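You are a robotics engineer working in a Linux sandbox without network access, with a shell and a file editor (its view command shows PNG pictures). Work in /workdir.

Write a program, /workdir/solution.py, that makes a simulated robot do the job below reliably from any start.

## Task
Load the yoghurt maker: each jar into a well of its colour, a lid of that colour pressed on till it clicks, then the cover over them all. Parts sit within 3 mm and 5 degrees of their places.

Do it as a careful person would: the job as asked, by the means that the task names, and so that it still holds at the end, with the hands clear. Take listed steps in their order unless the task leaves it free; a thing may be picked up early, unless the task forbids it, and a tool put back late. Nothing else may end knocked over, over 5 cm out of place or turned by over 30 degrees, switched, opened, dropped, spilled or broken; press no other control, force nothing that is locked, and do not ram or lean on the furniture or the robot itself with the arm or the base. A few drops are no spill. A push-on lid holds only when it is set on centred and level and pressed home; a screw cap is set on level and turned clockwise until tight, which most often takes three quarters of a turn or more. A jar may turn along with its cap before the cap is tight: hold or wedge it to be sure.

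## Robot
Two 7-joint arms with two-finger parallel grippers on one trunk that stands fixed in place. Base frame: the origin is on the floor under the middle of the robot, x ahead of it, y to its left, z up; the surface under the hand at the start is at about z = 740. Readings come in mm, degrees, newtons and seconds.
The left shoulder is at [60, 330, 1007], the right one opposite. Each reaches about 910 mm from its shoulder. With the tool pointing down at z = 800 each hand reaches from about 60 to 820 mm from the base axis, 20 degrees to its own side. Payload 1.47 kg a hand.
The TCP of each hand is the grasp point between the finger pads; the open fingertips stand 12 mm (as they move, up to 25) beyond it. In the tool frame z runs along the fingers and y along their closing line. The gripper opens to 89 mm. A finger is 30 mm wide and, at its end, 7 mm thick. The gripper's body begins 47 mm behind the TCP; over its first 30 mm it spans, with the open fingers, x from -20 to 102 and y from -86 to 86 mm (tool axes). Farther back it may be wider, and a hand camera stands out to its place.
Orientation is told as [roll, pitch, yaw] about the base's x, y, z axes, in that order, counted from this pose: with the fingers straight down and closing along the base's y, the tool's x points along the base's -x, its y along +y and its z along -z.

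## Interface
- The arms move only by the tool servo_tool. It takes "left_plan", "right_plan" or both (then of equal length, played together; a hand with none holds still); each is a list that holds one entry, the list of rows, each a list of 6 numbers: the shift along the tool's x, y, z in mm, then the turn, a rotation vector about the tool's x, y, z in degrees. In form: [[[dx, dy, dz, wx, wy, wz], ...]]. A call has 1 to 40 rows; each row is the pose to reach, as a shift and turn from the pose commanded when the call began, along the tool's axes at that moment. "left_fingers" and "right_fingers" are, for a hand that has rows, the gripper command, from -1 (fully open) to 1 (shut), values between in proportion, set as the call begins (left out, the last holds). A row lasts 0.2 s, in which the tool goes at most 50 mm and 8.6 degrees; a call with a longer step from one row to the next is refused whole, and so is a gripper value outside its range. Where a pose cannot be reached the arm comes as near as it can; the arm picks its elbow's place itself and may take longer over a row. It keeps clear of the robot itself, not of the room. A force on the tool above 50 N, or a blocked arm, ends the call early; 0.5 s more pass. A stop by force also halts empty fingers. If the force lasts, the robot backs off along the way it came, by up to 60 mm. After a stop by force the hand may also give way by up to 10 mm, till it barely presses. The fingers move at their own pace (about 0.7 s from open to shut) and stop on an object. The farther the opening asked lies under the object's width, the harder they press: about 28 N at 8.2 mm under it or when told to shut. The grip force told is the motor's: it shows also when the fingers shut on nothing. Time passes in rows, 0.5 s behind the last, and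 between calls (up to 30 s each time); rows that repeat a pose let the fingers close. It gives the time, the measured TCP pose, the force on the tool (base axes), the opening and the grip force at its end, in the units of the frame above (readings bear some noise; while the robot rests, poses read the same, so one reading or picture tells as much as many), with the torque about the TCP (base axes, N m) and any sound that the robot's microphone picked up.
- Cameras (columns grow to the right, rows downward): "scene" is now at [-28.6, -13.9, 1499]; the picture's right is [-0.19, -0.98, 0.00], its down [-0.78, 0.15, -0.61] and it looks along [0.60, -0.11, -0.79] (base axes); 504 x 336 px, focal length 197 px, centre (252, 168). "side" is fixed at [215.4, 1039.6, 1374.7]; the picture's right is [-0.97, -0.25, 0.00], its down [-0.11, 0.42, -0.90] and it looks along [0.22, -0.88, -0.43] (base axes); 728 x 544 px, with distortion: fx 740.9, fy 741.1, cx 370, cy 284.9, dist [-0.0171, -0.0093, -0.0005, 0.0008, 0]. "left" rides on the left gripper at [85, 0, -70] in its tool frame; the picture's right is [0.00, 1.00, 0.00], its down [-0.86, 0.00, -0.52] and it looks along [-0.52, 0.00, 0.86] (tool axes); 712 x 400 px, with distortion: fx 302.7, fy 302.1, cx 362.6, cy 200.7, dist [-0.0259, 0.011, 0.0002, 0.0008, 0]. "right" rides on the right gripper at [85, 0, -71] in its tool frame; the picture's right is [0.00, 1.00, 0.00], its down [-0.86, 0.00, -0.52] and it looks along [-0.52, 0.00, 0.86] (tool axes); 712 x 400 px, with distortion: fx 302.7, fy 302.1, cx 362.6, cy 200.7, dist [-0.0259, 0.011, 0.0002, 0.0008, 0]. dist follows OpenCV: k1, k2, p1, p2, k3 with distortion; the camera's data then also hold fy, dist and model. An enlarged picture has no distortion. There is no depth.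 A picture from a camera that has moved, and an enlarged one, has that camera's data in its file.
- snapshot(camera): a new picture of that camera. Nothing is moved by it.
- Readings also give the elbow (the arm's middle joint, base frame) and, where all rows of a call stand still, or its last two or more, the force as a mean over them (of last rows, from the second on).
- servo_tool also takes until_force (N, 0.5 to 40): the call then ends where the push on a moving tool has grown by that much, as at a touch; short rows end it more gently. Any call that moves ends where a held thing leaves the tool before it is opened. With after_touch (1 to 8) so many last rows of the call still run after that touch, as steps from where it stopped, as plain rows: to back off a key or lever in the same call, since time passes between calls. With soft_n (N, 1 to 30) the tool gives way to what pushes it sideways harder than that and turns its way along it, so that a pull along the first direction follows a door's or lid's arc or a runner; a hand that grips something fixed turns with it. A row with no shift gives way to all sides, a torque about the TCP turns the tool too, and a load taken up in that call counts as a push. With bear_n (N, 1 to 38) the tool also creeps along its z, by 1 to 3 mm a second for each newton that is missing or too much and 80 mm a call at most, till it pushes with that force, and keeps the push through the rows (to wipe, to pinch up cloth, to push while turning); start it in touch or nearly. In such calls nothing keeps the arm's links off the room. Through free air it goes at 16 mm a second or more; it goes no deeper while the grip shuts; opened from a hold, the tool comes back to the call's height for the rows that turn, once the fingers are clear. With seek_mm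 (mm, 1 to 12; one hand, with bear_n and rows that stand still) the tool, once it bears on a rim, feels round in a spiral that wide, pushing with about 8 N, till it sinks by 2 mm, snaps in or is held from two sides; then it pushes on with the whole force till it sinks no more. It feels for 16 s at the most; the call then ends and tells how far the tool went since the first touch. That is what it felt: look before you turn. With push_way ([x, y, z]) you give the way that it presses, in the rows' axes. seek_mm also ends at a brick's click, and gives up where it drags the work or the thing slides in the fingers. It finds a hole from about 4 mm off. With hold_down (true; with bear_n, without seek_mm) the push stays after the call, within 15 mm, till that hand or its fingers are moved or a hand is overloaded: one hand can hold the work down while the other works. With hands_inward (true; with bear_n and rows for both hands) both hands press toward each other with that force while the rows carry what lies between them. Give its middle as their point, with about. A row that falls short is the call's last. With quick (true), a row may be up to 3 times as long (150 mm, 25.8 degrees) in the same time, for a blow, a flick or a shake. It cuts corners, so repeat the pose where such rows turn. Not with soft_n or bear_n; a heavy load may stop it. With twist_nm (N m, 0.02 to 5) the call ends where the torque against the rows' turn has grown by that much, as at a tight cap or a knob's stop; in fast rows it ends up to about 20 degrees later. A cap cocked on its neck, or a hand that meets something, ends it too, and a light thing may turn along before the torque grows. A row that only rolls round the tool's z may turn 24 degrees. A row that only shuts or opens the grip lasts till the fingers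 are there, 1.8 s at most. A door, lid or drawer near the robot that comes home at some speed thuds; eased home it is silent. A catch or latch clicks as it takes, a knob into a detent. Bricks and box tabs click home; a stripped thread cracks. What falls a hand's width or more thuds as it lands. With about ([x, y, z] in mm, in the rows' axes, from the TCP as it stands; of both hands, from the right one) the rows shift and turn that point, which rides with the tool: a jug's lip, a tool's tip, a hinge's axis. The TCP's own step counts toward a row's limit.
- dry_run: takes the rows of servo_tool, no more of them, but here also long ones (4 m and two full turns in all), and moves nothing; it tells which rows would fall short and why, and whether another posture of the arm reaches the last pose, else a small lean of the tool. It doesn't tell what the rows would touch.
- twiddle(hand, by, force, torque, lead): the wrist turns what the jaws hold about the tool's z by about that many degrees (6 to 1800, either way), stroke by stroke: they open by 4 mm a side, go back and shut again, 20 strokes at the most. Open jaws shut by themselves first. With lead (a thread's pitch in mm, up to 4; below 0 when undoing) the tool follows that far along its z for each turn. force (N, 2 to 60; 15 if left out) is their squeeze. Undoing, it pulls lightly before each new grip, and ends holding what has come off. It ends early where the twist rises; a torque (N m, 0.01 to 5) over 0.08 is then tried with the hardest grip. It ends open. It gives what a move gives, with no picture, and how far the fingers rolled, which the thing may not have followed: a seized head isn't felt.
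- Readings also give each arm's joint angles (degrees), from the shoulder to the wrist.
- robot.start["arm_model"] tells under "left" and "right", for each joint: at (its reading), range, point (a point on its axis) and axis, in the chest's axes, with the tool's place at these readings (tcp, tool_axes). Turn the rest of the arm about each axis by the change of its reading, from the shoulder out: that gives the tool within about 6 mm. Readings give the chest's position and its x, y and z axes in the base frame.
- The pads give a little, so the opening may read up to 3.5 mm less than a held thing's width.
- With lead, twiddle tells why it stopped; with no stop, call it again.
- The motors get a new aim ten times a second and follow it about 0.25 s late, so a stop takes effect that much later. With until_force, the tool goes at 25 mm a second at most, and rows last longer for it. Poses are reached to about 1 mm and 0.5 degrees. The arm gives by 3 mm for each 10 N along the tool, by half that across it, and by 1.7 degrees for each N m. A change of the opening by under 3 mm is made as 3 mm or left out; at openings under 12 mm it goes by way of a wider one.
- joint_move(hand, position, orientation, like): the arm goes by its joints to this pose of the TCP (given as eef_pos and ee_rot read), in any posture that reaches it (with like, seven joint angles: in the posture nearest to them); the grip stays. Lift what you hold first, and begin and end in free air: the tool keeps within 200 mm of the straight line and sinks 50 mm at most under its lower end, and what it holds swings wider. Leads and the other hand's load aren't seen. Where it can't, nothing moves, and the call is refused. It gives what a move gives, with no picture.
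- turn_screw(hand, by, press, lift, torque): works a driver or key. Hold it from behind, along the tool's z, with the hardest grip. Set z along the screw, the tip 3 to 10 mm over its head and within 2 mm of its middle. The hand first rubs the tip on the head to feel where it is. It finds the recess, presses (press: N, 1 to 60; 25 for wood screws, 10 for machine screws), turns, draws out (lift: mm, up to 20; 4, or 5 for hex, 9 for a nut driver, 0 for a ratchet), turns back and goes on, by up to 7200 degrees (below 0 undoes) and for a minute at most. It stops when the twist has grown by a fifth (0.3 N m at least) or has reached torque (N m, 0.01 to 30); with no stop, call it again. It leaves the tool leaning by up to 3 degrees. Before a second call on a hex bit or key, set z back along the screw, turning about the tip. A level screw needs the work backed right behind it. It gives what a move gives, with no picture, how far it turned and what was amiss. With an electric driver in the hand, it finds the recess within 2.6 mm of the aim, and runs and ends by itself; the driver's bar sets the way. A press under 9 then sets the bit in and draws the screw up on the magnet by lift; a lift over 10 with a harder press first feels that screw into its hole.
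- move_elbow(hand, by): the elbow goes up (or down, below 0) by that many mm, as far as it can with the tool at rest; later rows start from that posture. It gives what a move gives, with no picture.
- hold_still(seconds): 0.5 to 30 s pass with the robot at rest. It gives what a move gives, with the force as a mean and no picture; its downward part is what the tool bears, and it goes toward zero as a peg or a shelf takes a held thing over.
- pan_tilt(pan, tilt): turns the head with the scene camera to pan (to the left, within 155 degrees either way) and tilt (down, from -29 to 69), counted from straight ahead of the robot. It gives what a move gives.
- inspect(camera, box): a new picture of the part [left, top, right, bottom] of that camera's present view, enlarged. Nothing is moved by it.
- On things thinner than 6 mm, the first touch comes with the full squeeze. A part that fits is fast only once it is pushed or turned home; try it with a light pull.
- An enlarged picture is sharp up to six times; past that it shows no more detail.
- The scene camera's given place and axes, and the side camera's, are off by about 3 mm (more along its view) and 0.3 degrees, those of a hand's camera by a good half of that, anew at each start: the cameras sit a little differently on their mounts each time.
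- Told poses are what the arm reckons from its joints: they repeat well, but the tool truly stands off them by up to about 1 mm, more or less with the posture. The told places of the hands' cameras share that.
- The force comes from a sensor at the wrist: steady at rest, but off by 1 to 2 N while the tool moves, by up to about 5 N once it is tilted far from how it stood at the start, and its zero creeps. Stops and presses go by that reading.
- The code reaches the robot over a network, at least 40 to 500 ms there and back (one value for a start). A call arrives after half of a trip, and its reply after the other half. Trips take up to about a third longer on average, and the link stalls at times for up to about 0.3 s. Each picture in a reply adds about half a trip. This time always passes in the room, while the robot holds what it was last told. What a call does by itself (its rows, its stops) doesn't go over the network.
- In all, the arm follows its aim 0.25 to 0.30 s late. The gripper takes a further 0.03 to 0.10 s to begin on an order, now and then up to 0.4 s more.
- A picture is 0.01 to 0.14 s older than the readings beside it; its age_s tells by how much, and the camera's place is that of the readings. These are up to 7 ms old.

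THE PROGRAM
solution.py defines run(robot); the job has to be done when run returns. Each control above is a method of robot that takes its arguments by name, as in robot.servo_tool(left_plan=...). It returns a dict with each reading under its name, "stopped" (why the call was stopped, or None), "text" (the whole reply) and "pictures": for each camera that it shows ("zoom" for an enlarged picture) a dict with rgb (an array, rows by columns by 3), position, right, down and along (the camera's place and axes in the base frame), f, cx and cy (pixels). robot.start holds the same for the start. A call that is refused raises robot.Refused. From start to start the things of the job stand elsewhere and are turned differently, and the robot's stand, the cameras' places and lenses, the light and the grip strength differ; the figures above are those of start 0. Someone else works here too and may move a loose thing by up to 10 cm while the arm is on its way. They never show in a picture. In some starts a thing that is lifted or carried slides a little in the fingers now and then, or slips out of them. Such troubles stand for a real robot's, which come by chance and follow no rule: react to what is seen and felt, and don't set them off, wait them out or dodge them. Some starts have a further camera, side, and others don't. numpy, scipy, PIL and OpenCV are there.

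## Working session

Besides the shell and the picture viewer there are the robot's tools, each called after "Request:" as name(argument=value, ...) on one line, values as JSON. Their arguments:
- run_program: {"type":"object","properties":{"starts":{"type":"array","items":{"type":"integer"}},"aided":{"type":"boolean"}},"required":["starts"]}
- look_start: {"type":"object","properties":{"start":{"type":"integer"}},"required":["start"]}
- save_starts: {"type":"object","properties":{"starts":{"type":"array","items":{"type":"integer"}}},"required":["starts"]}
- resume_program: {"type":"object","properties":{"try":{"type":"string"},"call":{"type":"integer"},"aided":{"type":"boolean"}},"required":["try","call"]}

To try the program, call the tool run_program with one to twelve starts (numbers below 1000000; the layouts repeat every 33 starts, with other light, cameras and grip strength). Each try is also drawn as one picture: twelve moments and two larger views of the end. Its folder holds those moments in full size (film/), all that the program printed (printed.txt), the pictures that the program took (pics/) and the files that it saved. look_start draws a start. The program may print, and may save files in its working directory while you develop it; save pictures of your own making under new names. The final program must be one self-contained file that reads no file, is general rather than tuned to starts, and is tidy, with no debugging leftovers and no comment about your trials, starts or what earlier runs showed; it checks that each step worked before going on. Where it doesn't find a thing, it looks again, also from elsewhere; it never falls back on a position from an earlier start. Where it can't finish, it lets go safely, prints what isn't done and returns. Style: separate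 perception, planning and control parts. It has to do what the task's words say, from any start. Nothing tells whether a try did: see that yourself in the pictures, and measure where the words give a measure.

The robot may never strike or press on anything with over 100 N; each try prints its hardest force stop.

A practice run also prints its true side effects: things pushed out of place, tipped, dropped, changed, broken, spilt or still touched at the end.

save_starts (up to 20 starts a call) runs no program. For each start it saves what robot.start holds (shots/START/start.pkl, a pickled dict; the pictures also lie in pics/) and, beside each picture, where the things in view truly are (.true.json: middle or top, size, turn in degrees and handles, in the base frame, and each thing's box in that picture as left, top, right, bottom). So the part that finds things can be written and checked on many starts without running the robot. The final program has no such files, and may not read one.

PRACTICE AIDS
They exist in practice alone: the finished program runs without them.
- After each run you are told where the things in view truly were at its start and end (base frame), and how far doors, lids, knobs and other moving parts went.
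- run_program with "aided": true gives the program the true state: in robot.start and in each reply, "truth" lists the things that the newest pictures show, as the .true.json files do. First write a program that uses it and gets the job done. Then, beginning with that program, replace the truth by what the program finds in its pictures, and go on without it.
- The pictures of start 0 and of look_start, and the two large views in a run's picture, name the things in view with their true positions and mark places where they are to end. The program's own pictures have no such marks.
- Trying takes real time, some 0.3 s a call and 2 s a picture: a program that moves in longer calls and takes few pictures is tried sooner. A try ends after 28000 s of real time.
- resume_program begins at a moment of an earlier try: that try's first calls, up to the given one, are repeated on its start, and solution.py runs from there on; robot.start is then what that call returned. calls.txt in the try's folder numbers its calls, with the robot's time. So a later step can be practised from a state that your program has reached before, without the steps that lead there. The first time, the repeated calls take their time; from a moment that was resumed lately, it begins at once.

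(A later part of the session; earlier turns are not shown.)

```bash
cd /workdir; cat src/0_model.py src/1a_view.py
```

```text
"""Load the yoghurt maker: jars into the wells of their colour, lids on, cover over all.

The file has four parts: the model of the parts and the hand, perception (pictures to
positions), planning (positions to grasps and routes) and control (moves and their checks).
Lengths are in mm, angles in degrees, forces in N, all in the robot's base frame.
"""
import contextlib
import copy
import functools
import itertools
import re
from collections import Counter
from dataclasses import dataclass, field

import cv2
import numpy as np
from scipy import ndimage
from scipy.spatial import ConvexHull
from scipy.spatial.transform import Rotation

# ======================================================================================
# Model: the parts, the hand and what is known of the table
# ======================================================================================

UP = np.array([0.0, 0.0, 1.0])
SIDES = ("left", "right")
COLOURS = ("red", "yellow", "blue")
NOMINAL_TABLE_Z = 740.0

# Heights count from a part's own underside.
JAR_R, JAR_H = 26.0, 64.0
MOUTH_R = 21.4
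LABEL_R, LABEL_LOW, LABEL_HIGH = 26.05, 18.05, 41.95
YOGHURT_R, YOGHURT_LOW, YOGHURT_H = 23.3, 3.0, 49.85
LID_R, LID_H = 27.8, 14.7
LID_SEAT = 53.3                      # a closed lid's underside over its jar's underside
COVER_R, COVER_H = 115.0, 87.0
KNOB_R, KNOB_H, KNOB_BEVEL = 16.0, 112.0, 3.0
MAKER_R, LEDGE_H = 118.0, 30.0       # the cover stands on the ledge
DECK_R, DECK_H = 110.0, 38.0         # the jars stand on the deck
WELLS, WELL_CIRCLE_R = 7, 75.0
RIM_INNER_R, RIM_OUTER_R, RIM_H, RIM_BEVEL = 26.9, 30.8, 50.2, 2.1

RADIUS = {"jar": JAR_R, "lid": LID_R, "cover": COVER_R}
HEIGHT = {"jar": JAR_H, "lid": LID_H, "cover": KNOB_H}
GRIP_WIDTH = {"jar": 2 * JAR_R, "lid": 2 * LID_R, "cover": 2 * KNOB_R}
APPROACH_GAP = {"jar": 13.0, "lid": 13.0, "cover": 20.0}   # opening beyond the grip width
RELEASE_GAP = 8.0

FULL_OPENING = 88.8
FINGER_HALF_WIDTH, FINGER_CORNER_R = 16.3, 4.0


def level(angle):
    """Horizontal unit vector(s) at that angle from the x axis."""
    a = np.radians(angle)
    return np.stack([np.cos(a), np.sin(a), np.zeros_like(a)], axis=-1)


def unit(v):
    return v / (np.linalg.norm(v, axis=-1, keepdims=True) + 1e-12)


def flat_distance(a, b):
    return np.linalg.norm(np.asarray(a)[..., :2] - np.asarray(b)[..., :2], axis=-1)


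def wrapped(angle):
    return (angle + 180) % 360 - 180


def bearing(vector):
    return np.degrees(np.arctan2(vector[1], vector[0]))


def attitude(heading, tilt):
    """Tool axes (as columns) with a level closing line.

    The camera's side of the hand faces `heading`; the fingers lean that way by `tilt`.
    """
    heading, tilt = np.broadcast_arrays(np.asarray(heading, float), np.radians(tilt))
    ahead, cos, sin = level(heading), np.cos(tilt)[..., None], np.sin(tilt)[..., None]
    x, z = cos * ahead + sin * UP, sin * ahead - cos * UP
    return np.stack([x, np.cross(z, x), z], axis=-1)


def fingertip(opening):
    """How far the fingertips stand beyond the TCP: the linkage extends them as they shut."""
    across = 35.47 - (FULL_OPENING - opening) / 2
    return np.sqrt(55.0 ** 2 - across ** 2) - 29.95


def finger_boxes(opening):
    """The fingers and their linkage as boxes (low corner, high corner) in the tool frame."""
    pad, tip = opening / 2, fingertip(opening)
    parts = [(FINGER_HALF_WIDTH, pad, pad + 7, tip - 42, tip),
             (8.5, pad + 7, pad + 13, tip - 42, tip - 10),
             (18.0, pad - 3, pad + 21, tip - 56, tip - 42),
             (15.0, pad + 21, pad + 32, tip - 70, tip - 49),
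             (15.0, pad + 32, pad + 42, tip - 78, tip - 59)]
    boxes = []
    for half, inner, outer, back, front in parts:
        boxes.append(((-half, inner, back), (half, outer, front)))
        boxes.append(((-half, -outer, back), (half, -inner, front)))
    return np.array(boxes)


@dataclass(eq=False)
class Part:
    """A jar, a lid or the cover. `base` is the middle of its underside, `up` leads to its top."""
    kind: str
    colour: str
    base: np.ndarray
    up: np.ndarray = field(default_factory=UP.copy)
    times_staged: int = 0
    setbacks: int = 0

    def __str__(self):
        return f"{self.colour} {self.kind}".strip()

    @staticmethod
    def resting(kind, colour, spot, up):
        """The part as it rests over that spot of the table: upright, lying or upside down."""
        centre = spot + (RADIUS[kind] if abs(up[2]) < 0.5 else HEIGHT[kind] / 2) * UP
        return Part(kind, colour, centre - HEIGHT[kind] / 2 * up, up)

    @property
    def upright(self):
        return self.up[2] > 0.5

    @property
    def lying(self):
        return abs(self.up[2]) < 0.5

    @property
    def centre(self):
        return self.base + HEIGHT[self.kind] / 2 * self.up

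    @property
    def spot(self):
        """The middle of its footprint."""
        return self.centre - (RADIUS[self.kind] if self.lying else HEIGHT[self.kind] / 2) * UP

    @property
    def axes(self):
        return Rotation.align_vectors(self.up, UP)[0].as_matrix()

    def columns(self):
        """Upright cylinders (x, y, radius, bottom, top) that enclose it."""
        (x, y, z), radius, height = self.spot, RADIUS[self.kind], HEIGHT[self.kind]
        if self.kind == "cover":
            return [(x, y, COVER_R, z, z + COVER_H), (x, y, KNOB_R, z, z + KNOB_H)]
        if self.lying:
            return [(x, y, np.hypot(radius, height / 2), z, z + 2 * radius)]
        return [(x, y, radius, z, z + height)]


@dataclass(eq=False)
class Seat:
    """A place in the maker for one part; `well` is None for the cover's."""
    kind: str
    colour: str
    well: int
    filled: bool = False
    offset: np.ndarray = field(default_factory=lambda: np.zeros(3))   # play in the well

    def __str__(self):
        return self.kind if self.well is None else f"{self.colour} {self.kind} of well {self.well}"


@dataclass
class Grip:
    """A part in the fingers: its base is at `offset` in the tool frame, and it stands upright
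    when the hand has that `tilt`. A jar held `by_ends` lies instead, with its top toward the
    tool's y (1) or away from it (-1)."""
    part: Part
    offset: np.ndarray
    tilt: float
    by_ends: int = 0

    @property
    def width(self):
        return JAR_H if self.by_ends else GRIP_WIDTH[self.part.kind]

    @property
    def axes(self):
        """The part's axes in the tool frame."""
        return attitude(0, self.tilt).T @ Rotation.from_euler("x", 90 * self.by_ends, degrees=True).as_matrix()

    def pose(self, spot, heading, lean=0.0):
        """The hand's pose(s) [x, y, z, heading, tilt] with the part resting on that spot; a
        lean of 90 lays it with its top toward the heading, one of -90 away from it."""
        kind, (heading, tilt) = self.part.kind, np.broadcast_arrays(heading, self.tilt - lean)
        centre = spot + (RADIUS[kind] if lean or self.by_ends else HEIGHT[kind] / 2) * UP
        position = centre - attitude(heading, tilt) @ (self.offset + HEIGHT[kind] / 2 * self.axes[:, 2])
        return np.concatenate([position, heading[..., None], tilt[..., None]], axis=-1)


class Maker:
    def __init__(self, base, yaw, colours):
        self.base, self.yaw, self.colours = np.array(base, float), yaw, list(colours)
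        self.seats = {kind: [Seat(kind, c, i) for i, c in enumerate(colours)]
                      for kind in ("jar", "lid")}
        self.seats["cover"] = [Seat("cover", "", None)]

    @property
    def axes(self):
        return Rotation.from_euler("z", self.yaw, degrees=True).as_matrix()

    def well(self, index):
        """The middle of a well's floor."""
        return self.base + WELL_CIRCLE_R * level(self.yaw + index * 360 / WELLS) + DECK_H * UP

    def place(self, seat):
        """Where the underside of the part in that seat belongs."""
        if seat.kind == "cover":
            return self.base + LEDGE_H * UP
        jar = self.well(seat.well) + self.seats["jar"][seat.well].offset
        return jar if seat.kind == "jar" else jar + LID_SEAT * UP

    def part_in(self, seat):
        return Part(seat.kind, seat.colour, self.place(seat))

    def vacant(self, kind):
        """Seats of that kind that can take a part now."""
        return [s for s in self.seats[kind] if not s.filled
                and (kind != "lid" or self.seats["jar"][s.well].filled)]

    def wanted(self):
        """How many parts of each (kind, colour) it has yet to get."""
        return Counter((s.kind, s.colour) for seats in self.seats.values() for s in seats if not s.filled)

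    def contents(self):
        return [self.part_in(s) for seats in self.seats.values() for s in seats if s.filled]

    def columns(self):
        x, y, z = self.base
        return [(x, y, MAKER_R, z, z + LEDGE_H), (x, y, DECK_R, z, z + RIM_H)]


@dataclass
class World:
    maker: Maker
    loose: list                      # parts that still lie about
    room: object = None              # the obstacles that aren't part of the job
    known_table: list = field(default_factory=list)   # spots where parts were seen standing

    @property
    def table_z(self):
        return self.maker.base[2]

    def columns(self, without=()):
        parts = [p for p in self.loose if p not in without] + self.maker.contents()
        return np.array(self.maker.columns() + [c for p in parts for c in p.columns()])

    def missing(self):
        """(kind, colour) of the parts that are neither in the maker nor known to lie about."""
        return list((self.maker.wanted() - Counter((p.kind, p.colour) for p in self.loose)).elements())

    def count_in(self, part, seat):
        self.loose.remove(part)
        seat.filled = True

    def count_seated(self):
        """Count in the jars and the cover that sit in a seat of theirs; a lid has yet to click."""
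        for seat in self.maker.vacant("jar") + self.maker.vacant("cover"):
            for part in self.loose:
                if str(part) == str(self.maker.part_in(seat)) and np.linalg.norm(part.base - self.maker.place(seat)) < 3:
                    self.count_in(part, seat)
                    break

    def take_over(self, earlier):
        """Keep what an earlier look at the table has taught."""
        self.known_table = [self.maker.base] + [part.spot for part in self.loose]
        if earlier:
            self.room = earlier.room
            self.known_table += earlier.known_table
            for part, old in itertools.product(self.loose, earlier.loose):
                if part.kind == old.kind and flat_distance(part.spot, old.spot) < 20:
                    part.times_staged, part.setbacks = old.times_staged, old.setbacks


class Room:
    """Heights of the furniture and other things round the job, and distances from them."""

    def __init__(self, corner, cell, heights, table_z):
        self.cell = cell
        self.origin = np.array([*corner, table_z])
        levels = table_z + cell * np.arange(int(450 / cell))
        free = levels > heights[..., None]
        self.distance = (ndimage.distance_transform_edt(free).astype(np.float32) * cell
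                         if not free.all() else np.full(free.shape, 1e3, np.float32))

    def clearance(self, points):
        index = np.moveaxis((points - self.origin) / self.cell, -1, 0)
        return ndimage.map_coordinates(self.distance, index, order=1, mode="nearest")


# ======================================================================================
# Perception: from pictures to the places of the parts and the heights of the room
# ======================================================================================

# Weights of R, G and B that make a surface stand out from what lies round it. Where that
# depends on the light ("any"), every change of colour counts.
SIGNAL = {"red": (1, -1, 0), "yellow": (0.5, 0.5, -1), "blue": (-1, 0, 1),
          "pale": (0.6, 0.4, 0), "dark": (-0.4, -0.4, -0.2), "any": (0, 0, 0)}
PALE = len(COLOURS)                  # the channel of View.tints that follows the colours
EDGE_STEP, EDGE_BLUR, LEAST_EDGE = 0.5, 0.9, 2.0       # pixels, pixels, grey levels a pixel


def ramp(value, low, high):
    return np.clip((value - low) / (high - low), 0, 1)


def remap(image, pixels, outside=0):
    """The image at these (column, row) places, of any array shape."""
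    flat = pixels.reshape(-1, 2).astype(np.float32)
    padded = np.resize(flat, (len(flat) // 512 + 1, 512, 2))
    values = cv2.remap(image, padded, None, cv2.INTER_LINEAR, borderValue=(outside,) * 4)
    return values.reshape(-1, *image.shape[2:])[:len(flat)].reshape(pixels.shape[:-1] + image.shape[2:])


def picture_axes(picture):
    """The camera's right, down and along, as rows."""
    return Rotation.from_matrix([picture["right"], picture["down"], picture["along"]]).as_matrix()


class Camera:
    """How a camera sits on its hand: as told, and how far it truly is from there (`shift`)."""

    def __init__(self, picture, tool_position, tool_axes):
        self.place = (picture["position"] - tool_position) @ tool_axes
        self.turn = picture_axes(picture) @ tool_axes
        self.shift = np.zeros(3)

    def calibrate(self, pictures):
        """Find the shift from where the fully open fingers show in these pictures."""
        errors = []
        for view in (View(picture, self, None) for picture in pictures):
            fit = fit_outline([view], finger_outline, view.tool_position, view.tool_axes,
                              (7.5, 7.5, 10.5), 4 * view.tool_axes.T)
            if fit.holds(0.8):
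                errors.append((view.tool_position - fit.origin) @ view.tool_axes)
        if errors:
            self.shift = self.shift + np.median(errors, axis=0)


class View:
    """A picture from a hand's camera; the fingers, standing at `opening`, are masked out."""

    def __init__(self, picture, camera, opening):
        self.rgb, self.opening = np.asarray(picture["rgb"], np.float32), opening
        self.axes = picture_axes(picture)
        self.tool_axes = self.axes.T @ camera.turn
        self.tool_position = picture["position"] - self.tool_axes @ camera.place
        self.eye = picture["position"] + self.tool_axes @ camera.shift
        self.focal = np.array([picture["f"], picture.get("fy", picture["f"])])
        self.centre = np.array([picture["cx"], picture["cy"]]) - 0.5
        self.distortion = np.array(picture.get("dist", np.zeros(5)), float)

    def project(self, points):
        local = (points - self.eye) @ self.axes.T
        x, y = np.moveaxis(np.clip(local[..., :2] / np.maximum(local[..., 2:], 1), -2.5, 2.5), -1, 0)
        k1, k2, p1, p2, k3 = self.distortion
        square = np.minimum(x * x + y * y, 2.5)
        radial = 1 + square * (k1 + square * (k2 + square * k3))
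        bent = np.stack([x * radial + 2 * p1 * x * y + p2 * (square + 2 * x * x),
                         y * radial + 2 * p2 * x * y + p1 * (square + 2 * y * y)], axis=-1)
        return bent * self.focal + self.centre

    def from_tool(self, points):
        return self.tool_position + points @ self.tool_axes.T

    def clear(self):
        """1 where the picture shows the room, 0 on the fingers and along the border."""
        mask = np.zeros(self.rgb.shape[:2], np.uint8)
        mask[4:-4, 4:-4] = 1
        for box in finger_boxes(self.opening) if self.opening else ():
            corners = self.project(self.from_tool(np.array(list(itertools.product(*box.T)))))
            cv2.fillConvexPoly(mask, cv2.convexHull(np.round(corners).astype(np.int32)), 0)
        return cv2.erode(mask, np.ones((5, 5))).astype(np.float32)

    def tints(self, table):
        """How red, yellow, blue and pale each pixel is against the table at these points, 0 to 1."""
        r, g, b = np.moveaxis(np.log(cv2.GaussianBlur(self.rgb, (0, 0), 1.0) + 8), -1, 0)
        layers = np.dstack([r - g, b - g, r])
        seen = table[self.sees(table)]
        usual = remap(layers, self.project(seen)) if len(seen) > 30 else layers.reshape(-1, 3)
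        warm, cool, bright = np.moveaxis(layers - np.median(usual, axis=0), -1, 0)
        return np.dstack([ramp(warm - 0.4 * abs(cool), 0.16, 0.3),
                          ramp(-cool - 0.5 * abs(warm) - 0.3 * np.maximum(warm + cool, 0), 0.05, 0.12),
                          ramp(np.minimum(cool - warm, 3 * cool), 0.07, 0.16),
                          ramp(bright, -0.05, 0.25)]).astype(np.float32)

    def sees(self, points, columns=()):
        """Which points lie in the clear part of the picture and behind none of the columns."""
        pixels = self.project(points)
        framed = ((pixels > 6) & (pixels < np.array(self.rgb.shape[1::-1]) - 7)).all(axis=1)
        between_pads = abs((points - self.tool_position) @ self.tool_axes[:, 1]) < (self.opening or 0) / 2 - 1
        seen = (remap(self.clear, pixels) > 0.99) | (framed & between_pads)
        rays = self.eye - points
        for x, y, radius, bottom, top in columns:
            start, end = (np.clip((z - points[:, 2]) / rays[:, 2], 0, 1) for z in (bottom, top))
            to_axis = (x, y) - points[:, :2]
            nearest = (to_axis * rays[:, :2]).sum(axis=1) / ((rays[:, :2] ** 2).sum(axis=1) + 1e-9)
            miss = to_axis - np.clip(nearest, start, end)[:, None] * rays[:, :2]
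            seen &= (end <= start) | (np.linalg.norm(miss, axis=1) > radius + 1)
        return seen

    def edge_slopes(self, edges, reach):
        """For each edge point its pixel, its inward normal and the signal's slope along that."""
        pixels = self.project(edges.points)
        normals = unit(self.project(edges.points + 0.1 * edges.tangents) - pixels)[:, ::-1] * (1, -1)
        inward = self.project(edges.points + 0.1 * edges.inward) - pixels
        normals *= np.sign((inward * normals).sum(axis=1))[:, None]
        count = int(np.ceil(reach / EDGE_STEP)) + 4
        steps = np.arange(-count, count + 1) * EDGE_STEP
        lines = pixels[:, None] + steps[:, None] * normals[:, None]
        sideways = normals[:, None, ::-1] * (1, -1)
        colour = sum(remap(self.rgb, lines + k * sideways) for k in (-1, 0, 1)) / 3
        rise = ndimage.gaussian_filter1d(colour, EDGE_BLUR / EDGE_STEP, 1, order=1, mode="nearest") / EDGE_STEP
        slopes = np.where(edges.signals.any(axis=1)[:, None], (rise * edges.signals[:, None]).sum(axis=-1),
                          np.sqrt((rise ** 2).mean(axis=-1)))
        return pixels, normals, steps, slopes


# ---- Outlines: the edges that a thing shows to an eye, in the thing's own frame ----

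@dataclass
class Edges:
    """Points on edges. The signal rises from a point toward its `inward` side."""
    points: np.ndarray
    tangents: np.ndarray
    inward: np.ndarray
    signals: np.ndarray

    @staticmethod
    def of(points, tangents, inward, surface):
        return Edges(*np.broadcast_arrays(points, tangents, inward, np.array(SIGNAL[surface], float)))

    @staticmethod
    def joined(several):
        return Edges(*(np.vstack(arrays) for arrays in zip(*(vars(e).values() for e in several))))

    def __getitem__(self, keep):
        return Edges(*(array[keep] for array in vars(self).values()))

    def placed(self, origin, axes):
        return Edges(origin + self.points @ axes.T, self.tangents @ axes.T, self.inward @ axes.T, self.signals)


def circle(eye, radius, height, facing, inward, surface, middle=0.0, count=60):
    """The stretch of a level circle whose outside faces the eye by a cosine within `facing`.

    `inward` is (outward, upward): the way into the surface from that circle.
    """
    out = level(np.arange(count) * 360 / count)
    points = middle + radius * out + height * UP
    cosine = (unit(eye - points) * out).sum(axis=1)
    edges = Edges.of(points, np.cross(UP, out), inward[0] * out + inward[1] * UP, surface)
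    return edges[(cosine > facing[0]) & (cosine < facing[1])]


def flanks(eye, radius, low, high, surface):
    """The two sides of an upright cylinder, if the eye sees it obliquely."""
    across = np.hypot(*eye[:2])
    heights = np.linspace(low, high, 6 if across > 0.3 * abs(eye[2]) + radius else 0)
    spread = np.degrees(np.arccos(min(radius / across, 1)))
    out = level(bearing(eye) + np.repeat([-spread, spread], len(heights)))
    return Edges.of(radius * out + np.tile(heights, 2)[:, None] * UP, UP, -out, surface)


def passing(eye, edges, height):
    """How far from the axis the rays to these edge points pass that height."""
    rays = edges.points - eye
    return flat_distance(eye + rays * (height - eye[2]) / rays[:, 2:], (0, 0))


NEAR, FAR, ALL_ROUND = (0.1, 1), (-1, -0.02), (-1, 1)
CLOSE = 260.0                        # within this distance the finer edges show


def jar_outline(colour, eye, setting):
    across, over = np.hypot(*eye[:2]), eye[2] - YOGHURT_H
    edges = [circle(eye, LABEL_R, LABEL_HIGH, NEAR, (0, -1), colour),
             flanks(eye, LABEL_R, LABEL_LOW + 3, LABEL_HIGH - 3, colour)]
    if setting != "in well":
        edges.append(circle(eye, LABEL_R, LABEL_LOW, NEAR, (0, 1), colour))
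    if setting == "toppled" or over < 0.3 * across:         # the yoghurt shows from the side
        edges.append(circle(eye, YOGHURT_R + 0.5, YOGHURT_H, (0.4, 1), (0, -1), "pale"))
        edges.append(circle(eye, YOGHURT_R + 0.5, YOGHURT_LOW, (0.4, 1), (0, 1), "pale"))
    elif np.linalg.norm(eye) > CLOSE:
        edges.append(circle(eye, YOGHURT_R, YOGHURT_H, FAR, (-1, 0), "pale"))
    else:                                                   # the glass mirrors it up to the mouth
        top = circle(eye, YOGHURT_R, YOGHURT_H, ALL_ROUND, (-1, 0), "pale")
        mouth = circle(eye, MOUTH_R, JAR_H, (-1 if across < 32 else -0.35, 1), (-1, 0), "pale")
        edges += [circle(eye, YOGHURT_R, YOGHURT_H, (-1, -0.2), (-1, 0), "any"),
                  mouth[passing(eye, mouth, YOGHURT_H) > YOGHURT_R + 0.8],
                  top[(passing(eye, top, JAR_H) > MOUTH_R + 0.5) & (across < 48)]]
        if across < 52:                                     # from above, the neck rings it in
            ring = circle(eye, MOUTH_R, YOGHURT_H, ALL_ROUND, (-1, 0), "dark")
            edges.append(ring[ring.points[:, :2] @ eye[:2] < 0.7 * MOUTH_R * across])
    return edges


def lid_outline(colour, eye, setting):
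    edges = [circle(eye, LID_R, LID_H - 0.5, FAR, (-1, 0), colour),
             circle(eye, LID_R, 0.3, NEAR, (0, 1), colour)]
    if np.linalg.norm(eye) < CLOSE:
        edges.append(circle(eye, LID_R, LID_H - 1, (0.25, 1), (0, 1), "any"))
    return edges


def cover_outline(colour, eye, setting):
    if np.linalg.norm(eye - KNOB_H * UP) < CLOSE - 60:      # from close by, the knob alone is plain to see
        bevel = circle(eye, KNOB_R, KNOB_H - KNOB_BEVEL, ALL_ROUND, (-1, 0), "any", count=40)
        return [circle(eye, KNOB_R, COVER_H, NEAR, (0, 1), "any", count=40),
                circle(eye, KNOB_R - KNOB_BEVEL, KNOB_H, (-1, -0.2), (-1, 0), "any", count=40),
                bevel[passing(eye, bevel, KNOB_H) > KNOB_R - KNOB_BEVEL + 1.5]]
    return [circle(eye, COVER_R, 0, ALL_ROUND, (-1, 0), "dark", count=120),
            circle(eye, KNOB_R - 1, KNOB_H - 2, FAR, (-1, 0), "pale", count=40),
            flanks(eye, KNOB_R, COVER_H + 4, KNOB_H - 5, "pale")]


def outline(part, setting=""):
    """The part's edges as a function of the eye's place."""
    edges = {"jar": jar_outline, "lid": lid_outline, "cover": cover_outline}[part.kind]
    return lambda eye: Edges.joined(edges(part.colour, eye, setting or ("" if part.upright else "toppled")))


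def rim_outline(maker, eye):
    """The coloured rims of the wells, in the maker's frame."""
    several = []
    middles = WELL_CIRCLE_R * level(np.arange(WELLS) * 360 / WELLS)
    for middle, seat in zip(middles, maker.seats["jar"]):
        arcs = [(RIM_OUTER_R, RIM_H, FAR, (-1, 0)), (RIM_OUTER_R, DECK_H + 0.3, NEAR, (0, 1))]
        if not seat.filled:
            arcs += [(RIM_INNER_R, RIM_H - RIM_BEVEL, NEAR, (1, 0)), (RIM_INNER_R, DECK_H + 0.4, (-1, -0.1), (0, 1))]
        edges = Edges.joined([circle(eye, *arc, seat.colour, middle, 40) for arc in arcs])
        nearest = np.sort(flat_distance(edges.points[:, None], middles), axis=1)
        several.append(edges[nearest[:, 1] > RIM_OUTER_R + 6])
    return Edges.joined(several)


def lid_tops_outline(maker, eye):
    """The tops of the closed lids, in the maker's frame."""
    return Edges.joined([circle(eye, LID_R, LID_H - 0.5, (-1, 0.05), (-1, 0), seat.colour,
                                (maker.place(seat) - maker.base) @ maker.axes, 40) for seat in maker.seats["lid"]])


def finger_outline(eye):
    """Edges of the fully open fingers, in the tool frame."""
    pad = FULL_OPENING / 2
    lines = [((16, pad + 3.3, 8.7), (16, pad + 6.1, 8.7), (0, 0, -1)),
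             ((-11, pad, 10.6), (11, pad, 10.6), (0, 1, 0)),
             ((-15, pad, 7), (-15, pad, -20), (0, 1, 0)),
             ((16, pad + 6.43, 9), (16, pad + 6.43, -2), (0, -1, 0)),
             ((16, pad + 7.25, -8), (16, pad + 7.25, -20), (0, -1, 0))]
    return Edges.joined([Edges.of(np.linspace(start, end, 12), unit(end - start), inward, "dark")
                         for start, end, inward in np.vstack([lines, np.multiply(lines, (1, -1, 1))])])


# ---- Fitting outlines to pictures ----

@dataclass
class Fit:
    origin: np.ndarray
    axes: np.ndarray
    support: float                   # the share of the visible outline that the pictures bear out
    count: int                       # the number of outline points that they bear out

    def holds(self, support=0.5, count=16):
        return self.support >= support and self.count >= count


def fit_outline(views, shape, origin, axes, search, shifts, turns=(), columns=()):
    """Move a thing till its outline, shape(eye), lies on the edges in the views.

    `shifts` and `turns` are its freedoms: vectors as long as it may be expected to be off, in
    mm and degrees. `search` tells how many mm it is first searched for along each shift.
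    """
    shifts, turns = np.array(shifts, float), np.radians(np.reshape(turns, (-1, 3)))
    state, result = np.zeros(len(shifts) + len(turns)), Fit(origin, axes, 0.0, 0)

    def measure(reach_mm, reach_pixels):
        """For each view: how its edge points move with each freedom, and the slopes across them."""
        for view in views:
            edges = shape((view.eye - result.origin) @ result.axes).placed(result.origin, result.axes)
            edges = edges[view.sees(edges.points, columns)]
            if len(edges.points) < 5:
                continue
            scale = view.focal[0] / np.median((edges.points - view.eye) @ view.axes[2])
            pixels, normals, steps, slopes = view.edge_slopes(edges, reach_pixels + reach_mm * scale)
            moves = [*shifts, *(np.cross(turn, edges.points - result.origin) for turn in turns)]
            rates = [((view.project(edges.points + 0.01 * m) - pixels) * normals).sum(axis=1) for m in moves]
            yield 100 * np.array(rates).T, steps, slopes, scale

    def apply(change):
        state[:] += change
        result.origin = origin + state[:len(shifts)] @ shifts
        result.axes = Rotation.from_rotvec(state[len(shifts):] @ turns).as_matrix() @ axes

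    spans = [0.75 * np.arange(-int(mm / 0.75), int(mm / 0.75) + 1) for mm in search]
    grid = np.array(list(itertools.product(*spans))) / np.linalg.norm(shifts, axis=1)
    merit = -1e-3 * (grid ** 2).sum(axis=1)
    for rates, steps, slopes, scale in measure(np.linalg.norm(search), 1):
        strength = ndimage.maximum_filter1d(np.sqrt(np.clip(slopes - 1, 0, 16)), 1 + 2 * int(1 + 0.5 * scale))
        index = np.clip(np.round((rates[:, :len(shifts)] @ grid.T - steps[0]) / EDGE_STEP), 0, len(steps) - 1)
        merit += np.take_along_axis(strength, index.astype(int), axis=1).sum(axis=0)
    apply(np.pad(grid[merit.argmax()], (0, len(turns))))

    for reach in (1.5, 0.8, 0.5):
        found = [(rates, *strongest(steps, slopes), np.full(len(rates), 0.4 + 0.15 * scale))
                 for rates, steps, slopes, scale in measure(reach, 1)]
        if not found:
            break
        rates, offsets, strengths, scatter = (np.concatenate(column) for column in zip(*found))
        trust = ramp(strengths, LEAST_EDGE, 3 * LEAST_EDGE) / scatter ** 2
        change = np.zeros_like(state)
        for softness in (4, 2, 1, 1, 1):
            weights = trust / (1 + ((offsets - rates @ change) / (softness * scatter)) ** 2) ** 2
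            change = np.linalg.solve(rates.T * weights @ rates + PRIOR_WEIGHT * np.eye(len(state)),
                                     rates.T * weights @ offsets - PRIOR_WEIGHT * state)
        apply(change)
        borne_out = (strengths > LEAST_EDGE) & (abs(offsets - rates @ change) < 2 * scatter)
        result.support, result.count = borne_out.mean(), borne_out.sum()
    return result


PRIOR_WEIGHT = 4.0                   # neighbouring edge points err alike, so they count for less


def strongest(steps, slopes):
    """Where each row of slopes has its highest peak, to a fraction of a step, and how high."""
    before, at, after = slopes[:, 2:-4], slopes[:, 3:-3], slopes[:, 4:-2]
    peaks = np.where((at >= before) & (at > after), at, 0)
    best = np.arange(len(slopes)), peaks.argmax(axis=1)
    fraction = (before - after)[best] / (2 * (before - 2 * at + after)[best] - 1e-9)
    return steps[best[1] + 3] + EDGE_STEP * np.clip(fraction, -0.5, 0.5), peaks[best]
```

```bash
cd /workdir; cat src/1b_find.py src/1c_room.py
```

```text
def fit_part(views, part, columns=(), search=7.5, rise=3.0, setting=""):
    """Refine the place of a part at rest; its height may be off by `rise`."""
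    turns = [20 * UP] if part.lying else [(8, 0, 0), (0, 8, 0)] if part.up[2] < 1 - 1e-6 else []
    return fit_outline(views, outline(part, setting), part.base, part.axes, (search, search, 0),
                       np.diag([8, 8, rise]), turns, columns)


def refit_part(view, part, columns, setting=""):
    """Bring a part's place up to date; returns whether the view bears it out."""
    fit = fit_part([view], part, columns, setting=setting)
    seen = fit.holds(0.5, 20)
    note("part", str(part), fit.support, fit.count, fit.origin - part.base, quiet=True)
    if seen:
        part.base, part.up = fit.origin, fit.axes[:, 2]
    return seen


def fit_grip(view, grip, sag=0.0, swing=None):
    """Refine where a held part sits. It can slide down between the pads and swing about them:
    the fit starts from that `sag` and, if one is given, fits the `swing` too."""
    x, y, z = view.tool_axes.T
    turn = Rotation.from_rotvec((swing or 0) * y, degrees=True).as_matrix()
    pivot = view.from_tool(np.array([0, 0, fingertip(view.opening)]))
    base = pivot + turn @ (view.from_tool(grip.offset) - pivot) - sag * UP
    return fit_outline([view], outline(grip.part), base, turn @ view.tool_axes @ grip.axes, (3, 1.5, 2.3),
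                       (5 * x, 2 * y, 5 * z), [] if swing is None else [6 * y])


def refit_grip(view, grip):
    """Bring the grip up to date; returns whether the view bears it out."""
    fit = fit_grip(view, grip)
    for sag, swing in [(4, None), (8, None), (12, None), (-4, None), (0, 0), (0, -8), (0, 8), (0, -16), (0, 16)]:
        if fit.holds(0.8):
            break
        other = fit_grip(view, grip, sag, swing)
        if other.support > fit.support + (0.05 if swing is None else 0.1):
            fit = other
    note("gripfit", fit.support, fit.count, quiet=True)
    if fit.holds(0.45):
        up = fit.axes[:, 2] @ view.tool_axes
        grip.tilt = np.degrees(np.arctan2(up[0], -up[2]))
        grip.offset = (fit.origin - view.tool_position) @ view.tool_axes
    return fit.holds(0.45)


def refit_maker(views, maker, columns=(), search=6.0):
    """Bring the maker's place up to date; returns whether the views bear it out."""
    if all(seat.filled for seat in maker.seats["lid"]):
        shape = lid_tops_outline
    else:
        shape, columns = rim_outline, [*columns, *(p.columns()[0] for p in maker.contents())]
    fit = fit_outline(views, functools.partial(shape, maker), maker.base, maker.axes, (search, search, 0),
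                      np.diag([8, 8, 3]), 3 * UP, columns)
    note("maker", fit.support, fit.count, fit.origin - maker.base, quiet=True)
    seen = fit.holds(0.4, 25) or fit.holds(0.8, 14)
    if seen:
        maker.base = fit.origin
        maker.yaw += Rotation.from_matrix(fit.axes @ maker.axes.T).as_rotvec(degrees=True)[2]
    return seen


def refit_jar(views, maker, seat, columns=()):
    """Bring a seated jar's place in its well up to date; returns whether the views bear it out."""
    jar = maker.part_in(seat)
    others = [p.columns()[0] for p in maker.contents() if flat_distance(p.base, jar.base) > 1]
    fit = fit_part(views, jar, [*columns, *others], 3, 0.5, "in well")
    offset = (fit.origin - maker.well(seat.well)) * (1, 1, 0)
    seen = fit.holds(0.5, 12) and np.linalg.norm(offset) < 3
    if seen:
        seat.offset = offset
    return seen


# ---- Finding things on the table ----

CELL = 3.0
TABLE_GRID = np.moveaxis(np.mgrid[270:1020:CELL, -720:450:CELL, 0:1], 0, -1)[:, :, 0]


class Overhead:
    """The views' tints laid over each other on level planes: what lies in a plane coincides."""

    def __init__(self, views, table):
        self.views, self.table_z = views, table[0, 2]
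        self.tints = [view.tints(table) for view in views]
        self.plane = functools.lru_cache(maxsize=None)(self.plane)

    def plane(self, height):
        total, weight = 0, 0.3
        for view, tints in zip(self.views, self.tints):
            pixels = view.project(TABLE_GRID + (self.table_z + height) * UP)
            clear = remap(view.clear, pixels)[..., None]
            total, weight = total + clear * remap(tints, pixels), weight + clear
        return total / weight

    def mean(self, height, inner, outer):
        """The mean tints in a ring round each cell."""
        span = np.arange(-int(outer / CELL), int(outer / CELL) + 1) * CELL
        distance = np.hypot(span[:, None], span)
        ring = ((distance >= inner) & (distance <= outer)).astype(np.float32)
        return cv2.filter2D(self.plane(height), -1, ring / ring.sum())

    def evidence(self, kind, raised=0.0):
        """For each cell and colour, how much it looks as if such a thing stood there."""
        if kind == "rim":
            found = self.mean(RIM_H - 3, RIM_INNER_R - 1, RIM_OUTER_R + 1) - self.mean(RIM_H - 3, 0, 18)
        elif kind == "lid":
            top = raised + LID_H - 2
            found = self.mean(top, 0, LID_R - 3) - 0.8 * self.mean(top, LID_R + 5, LID_R + 12)
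        elif kind == "jar":
            top = raised + YOGHURT_H
            pale = self.mean(top, 0, YOGHURT_R - 2) - self.mean(top, YOGHURT_R + 5, YOGHURT_R + 12)
            label = self.mean(raised + (LABEL_LOW + LABEL_HIGH) / 2, LABEL_R - 4, LABEL_R + 3)
            found = pale[..., PALE:] * ramp(label, 0.0, 0.25) + 0.2 * label
        else:
            top = raised + KNOB_H
            pale = self.mean(top, 0, KNOB_R - 2) - self.mean(top, KNOB_R + 4, KNOB_R + 14)
            return pale[..., PALE:]
        return found[..., :PALE]

    def peaks(self, evidence, least, most):
        """The best local peaks, as (point on the table, channel, evidence)."""
        best = evidence.max(axis=-1)
        cells = np.argwhere((best == ndimage.maximum_filter(best, 11)) & (best > least))
        cells = sorted(map(tuple, cells), key=lambda cell: -best[cell])[:most]
        return [(TABLE_GRID[cell] + self.table_z * UP, evidence[cell].argmax(), best[cell]) for cell in cells]


def find_maker(views, known=None):
    """The maker, or None. `known` is the maker as last seen, which tells what is in it."""
    table_z = known.base[2] if known else NOMINAL_TABLE_Z
    overhead = Overhead(views, TABLE_GRID[::8, ::8].reshape(-1, 3) + table_z * UP)
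    rims = overhead.evidence("rim")
    wells, yaws = [rims.max(axis=-1)] * WELLS, np.arange(0, 360 / WELLS, 2.5)
    if known:
        inside = {"jar": overhead.evidence("jar", DECK_H), "lid": overhead.evidence("lid", DECK_H + LID_SEAT)}
        wells, yaws = [rims[..., COLOURS.index(c)] for c in known.colours], known.yaw + np.arange(-180, 180, 2.5)
        for kind, evidence in inside.items():
            for seat in known.seats[kind]:
                if seat.filled:
                    wells[seat.well] = evidence[..., COLOURS.index(seat.colour)]
    best = (0.0,)
    for yaw in yaws:
        steps = np.round(WELL_CIRCLE_R / CELL * level(yaw + np.arange(WELLS) * 360 / WELLS)[:, :2]).astype(int)
        score = sum(np.roll(well, -step, (0, 1)) for well, step in zip(wells, steps)) / WELLS
        cell = np.unravel_index(score.argmax(), score.shape)
        if score[cell] > best[0]:
            best = score[cell], cell, yaw, (cell + steps) % score.shape
    if best[0] < 0.2:
        return None
    _, cell, yaw, cells = best
    maker = copy.deepcopy(known) if known else Maker(np.zeros(3), 0, [COLOURS[rims[tuple(c)].argmax()] for c in cells])
    maker.base, maker.yaw = TABLE_GRID[cell] + table_z * UP, yaw
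    return maker if refit_maker(views, maker) else None


def fit_stray(views, part, columns):
    """Refine the place of a part on a seat, where it may also have caught on the rim and lean."""
    best = upright = fit_part(views, part, columns, 8, 3, "in well")
    for angle in range(0, 360, 90) if part.kind != "cover" else ():
        up = unit(UP + 0.2 * level(angle))
        guess = Part(part.kind, part.colour, part.base + 4 * UP + 0.8 * HEIGHT[part.kind] * (UP - up), up)
        fit = fit_part(views, guess, columns, 6, 4, "in well")
        if fit.support > max(best.support, upright.support + 0.15):
            best = fit
    return best


def standing_parts(overhead, maker, columns):
    """(sureness, part) for what seems to stand on the table, or on a seat that counts as vacant."""
    for kind, least_support in (("jar", 0.33), ("lid", 0.4), ("cover", 0.2)):
        floors = [(0.0, flat_distance(TABLE_GRID, maker.base) > MAKER_R + RADIUS[kind] - 12)]
        places = np.array([maker.place(seat) for seat in maker.vacant(kind)])
        if len(places):
            floors.append((places[0, 2] - maker.base[2], flat_distance(TABLE_GRID[:, :, None], places).min(axis=-1) < 18))
        for height, region in floors:
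            evidence = overhead.evidence(kind, height) * region[..., None]
            for spot, channel, strength in overhead.peaks(evidence, 0.35, 4 if kind == "cover" else 14):
                part = Part(kind, "" if kind == "cover" else COLOURS[channel], spot + height * UP)
                fit = fit_stray(overhead.views, part, columns) if height else fit_part(overhead.views, part, columns, 8, 0.5)
                part.base, part.up = fit.origin if height else np.array([*fit.origin[:2], spot[2]]), fit.axes[:, 2]
                if fit.holds(least_support, 30) and strength * fit.support > 0.6 * least_support:
                    yield min(strength, 1) * fit.support / least_support, part


def toppled_jars(overhead, taken, columns):
    """(sureness, jar) for the labels that show as on a lying jar, away from the columns taken."""
    top = 2 * JAR_R - 5
    evidence = (overhead.mean(top, 0, 13) - 0.5 * overhead.mean(top, 30, 38))[..., :PALE]
    evidence[column_gaps(TABLE_GRID + overhead.table_z * UP, np.array(taken)).min(axis=-1) < 12] = 0
    for spot, channel, _ in overhead.peaks(evidence, 0.3, 6):
        guesses = [Part.resting("jar", COLOURS[channel], spot, level(angle)) for angle in range(0, 360, 20)]
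        fit = max((fit_part(overhead.views, guess, columns, 14, 0.5) for guess in guesses), key=lambda f: f.support)
        if fit.holds(0.5, 30):
            yield fit.support / 0.33, Part("jar", COLOURS[channel], fit.origin, fit.axes[:, 2])


def find_parts(views, maker):
    """The jars, lids and covers that are on the table, the surest first."""
    around = np.vstack([maker.base + radius * level(np.arange(0, 360, 3.0)) for radius in (140, 170, 200)])
    overhead = Overhead(views, around)
    columns = maker.columns() + [p.columns()[0] for p in maker.contents()]
    candidates = list(standing_parts(overhead, maker, columns))
    taken = columns + [part.columns()[0] for sureness, part in candidates if sureness > 1.4]
    candidates += toppled_jars(overhead, taken, columns)
    parts, wanted = [], maker.wanted()
    for sureness, part in sorted(candidates, key=lambda candidate: -candidate[0]):
        part.sureness = sureness
        apart = all(flat_distance(part.spot, p.spot) > RADIUS[part.kind] + RADIUS[p.kind] - 12 for p in parts)
        if apart and (sureness > 1.2 or wanted[part.kind, part.colour] > 0):
            parts.append(part)
            wanted[part.kind, part.colour] -= 1
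    return parts


# ---- The room: heights from pairs of views ----

ROOM_CORNER, ROOM_CELL, ROOM_SHAPE = (200.0, -800.0), 5.0, (200, 290)


def stereo_points(first, second):
    """Points on the textured surfaces that both views show."""
    if (second.eye - first.eye) @ first.axes[0] < 0:
        first, second = second, first
    baseline = np.linalg.norm(second.eye - first.eye)
    right = (second.eye - first.eye) / baseline
    down = unit(np.cross(first.axes[2], right))
    focal, most = 180.0, 16 * int(baseline / 16)          # so nothing nearer than 180 mm is found
    rows, columns = np.mgrid[-120:120, -215 - most:215]
    rays = (columns[..., None] * right + rows[..., None] * down) / focal + np.cross(right, down)
    images, masks = [], []
    for view in (first, second):
        pixels = view.project(view.eye + 500 * rays)
        grey = cv2.GaussianBlur(view.rgb.mean(axis=2), (0, 0), 0.8)
        images.append(remap(grey * 150 / np.median(grey), pixels))
        masks.append(remap(view.clear, pixels) > 0.99)
    matcher = cv2.StereoSGBM_create(0, most, 5, P1=200, P2=1600, disp12MaxDiff=1, uniquenessRatio=12,
                                    speckleWindowSize=120, speckleRange=2, mode=cv2.STEREO_SGBM_MODE_HH)
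    disparity = matcher.compute(*(np.clip(0.8 * image, 0, 255).astype(np.uint8) for image in images)) / 16
    there = np.dstack([columns - columns.min() - disparity, rows - rows.min()])
    slopes = [cv2.Sobel(image, -1, 1, 0) / 8 for image in (images[0], remap(images[1], there))]
    energy, other, shared = (cv2.blur(a * b, (9, 9)) for a, b in (slopes[:1] * 2, slopes[1:] * 2, slopes))
    good = (disparity > 4) & masks[0] & (remap(np.float32(masks[1]), there) > 0.99)
    good &= (energy > 1.0) & (shared > 0.7 * np.sqrt(abs(energy * other)))
    good = cv2.morphologyEx(np.uint8(good), cv2.MORPH_OPEN, np.ones((3, 3))) > 0
    return first.eye + rays[good] * (focal * baseline / disparity[good])[:, None]


def map_room(pairs, world):
    """The heights of what stands round the job; the job's own things are left out."""
    points = np.vstack([stereo_points(*pair) for pair in pairs])
    points = points[points[:, 2] > world.table_z + 22]
    points = points[column_gaps(points, world.columns()).min(axis=1) > 18]
    cells = np.round((points[:, :2] - ROOM_CORNER) / ROOM_CELL).astype(int)
    inside = ((cells >= 0) & (cells < ROOM_SHAPE)).all(axis=1)
    heights = np.zeros(ROOM_SHAPE)
    np.maximum.at(heights, tuple(cells[inside].T), points[inside, 2])
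    heights = ndimage.grey_opening(ndimage.grey_closing(heights, 2), 3)
    patches, _ = ndimage.label(heights > 0)
    heights[np.bincount(patches.ravel())[patches] < 80] = 0         # specks are mismatches
    heights = np.maximum.accumulate(ndimage.grey_closing(heights, 9), axis=0)   # hidden counts as filled
    for x, y, *_ in world.columns():
        i, j = np.round(((x, y) - np.array(ROOM_CORNER)) / ROOM_CELL).astype(int)
        heights[max(i - 4, 0):i + 5, max(j - 4, 0):j + 5] = 0
    return Room(ROOM_CORNER, ROOM_CELL, heights, world.table_z)
```

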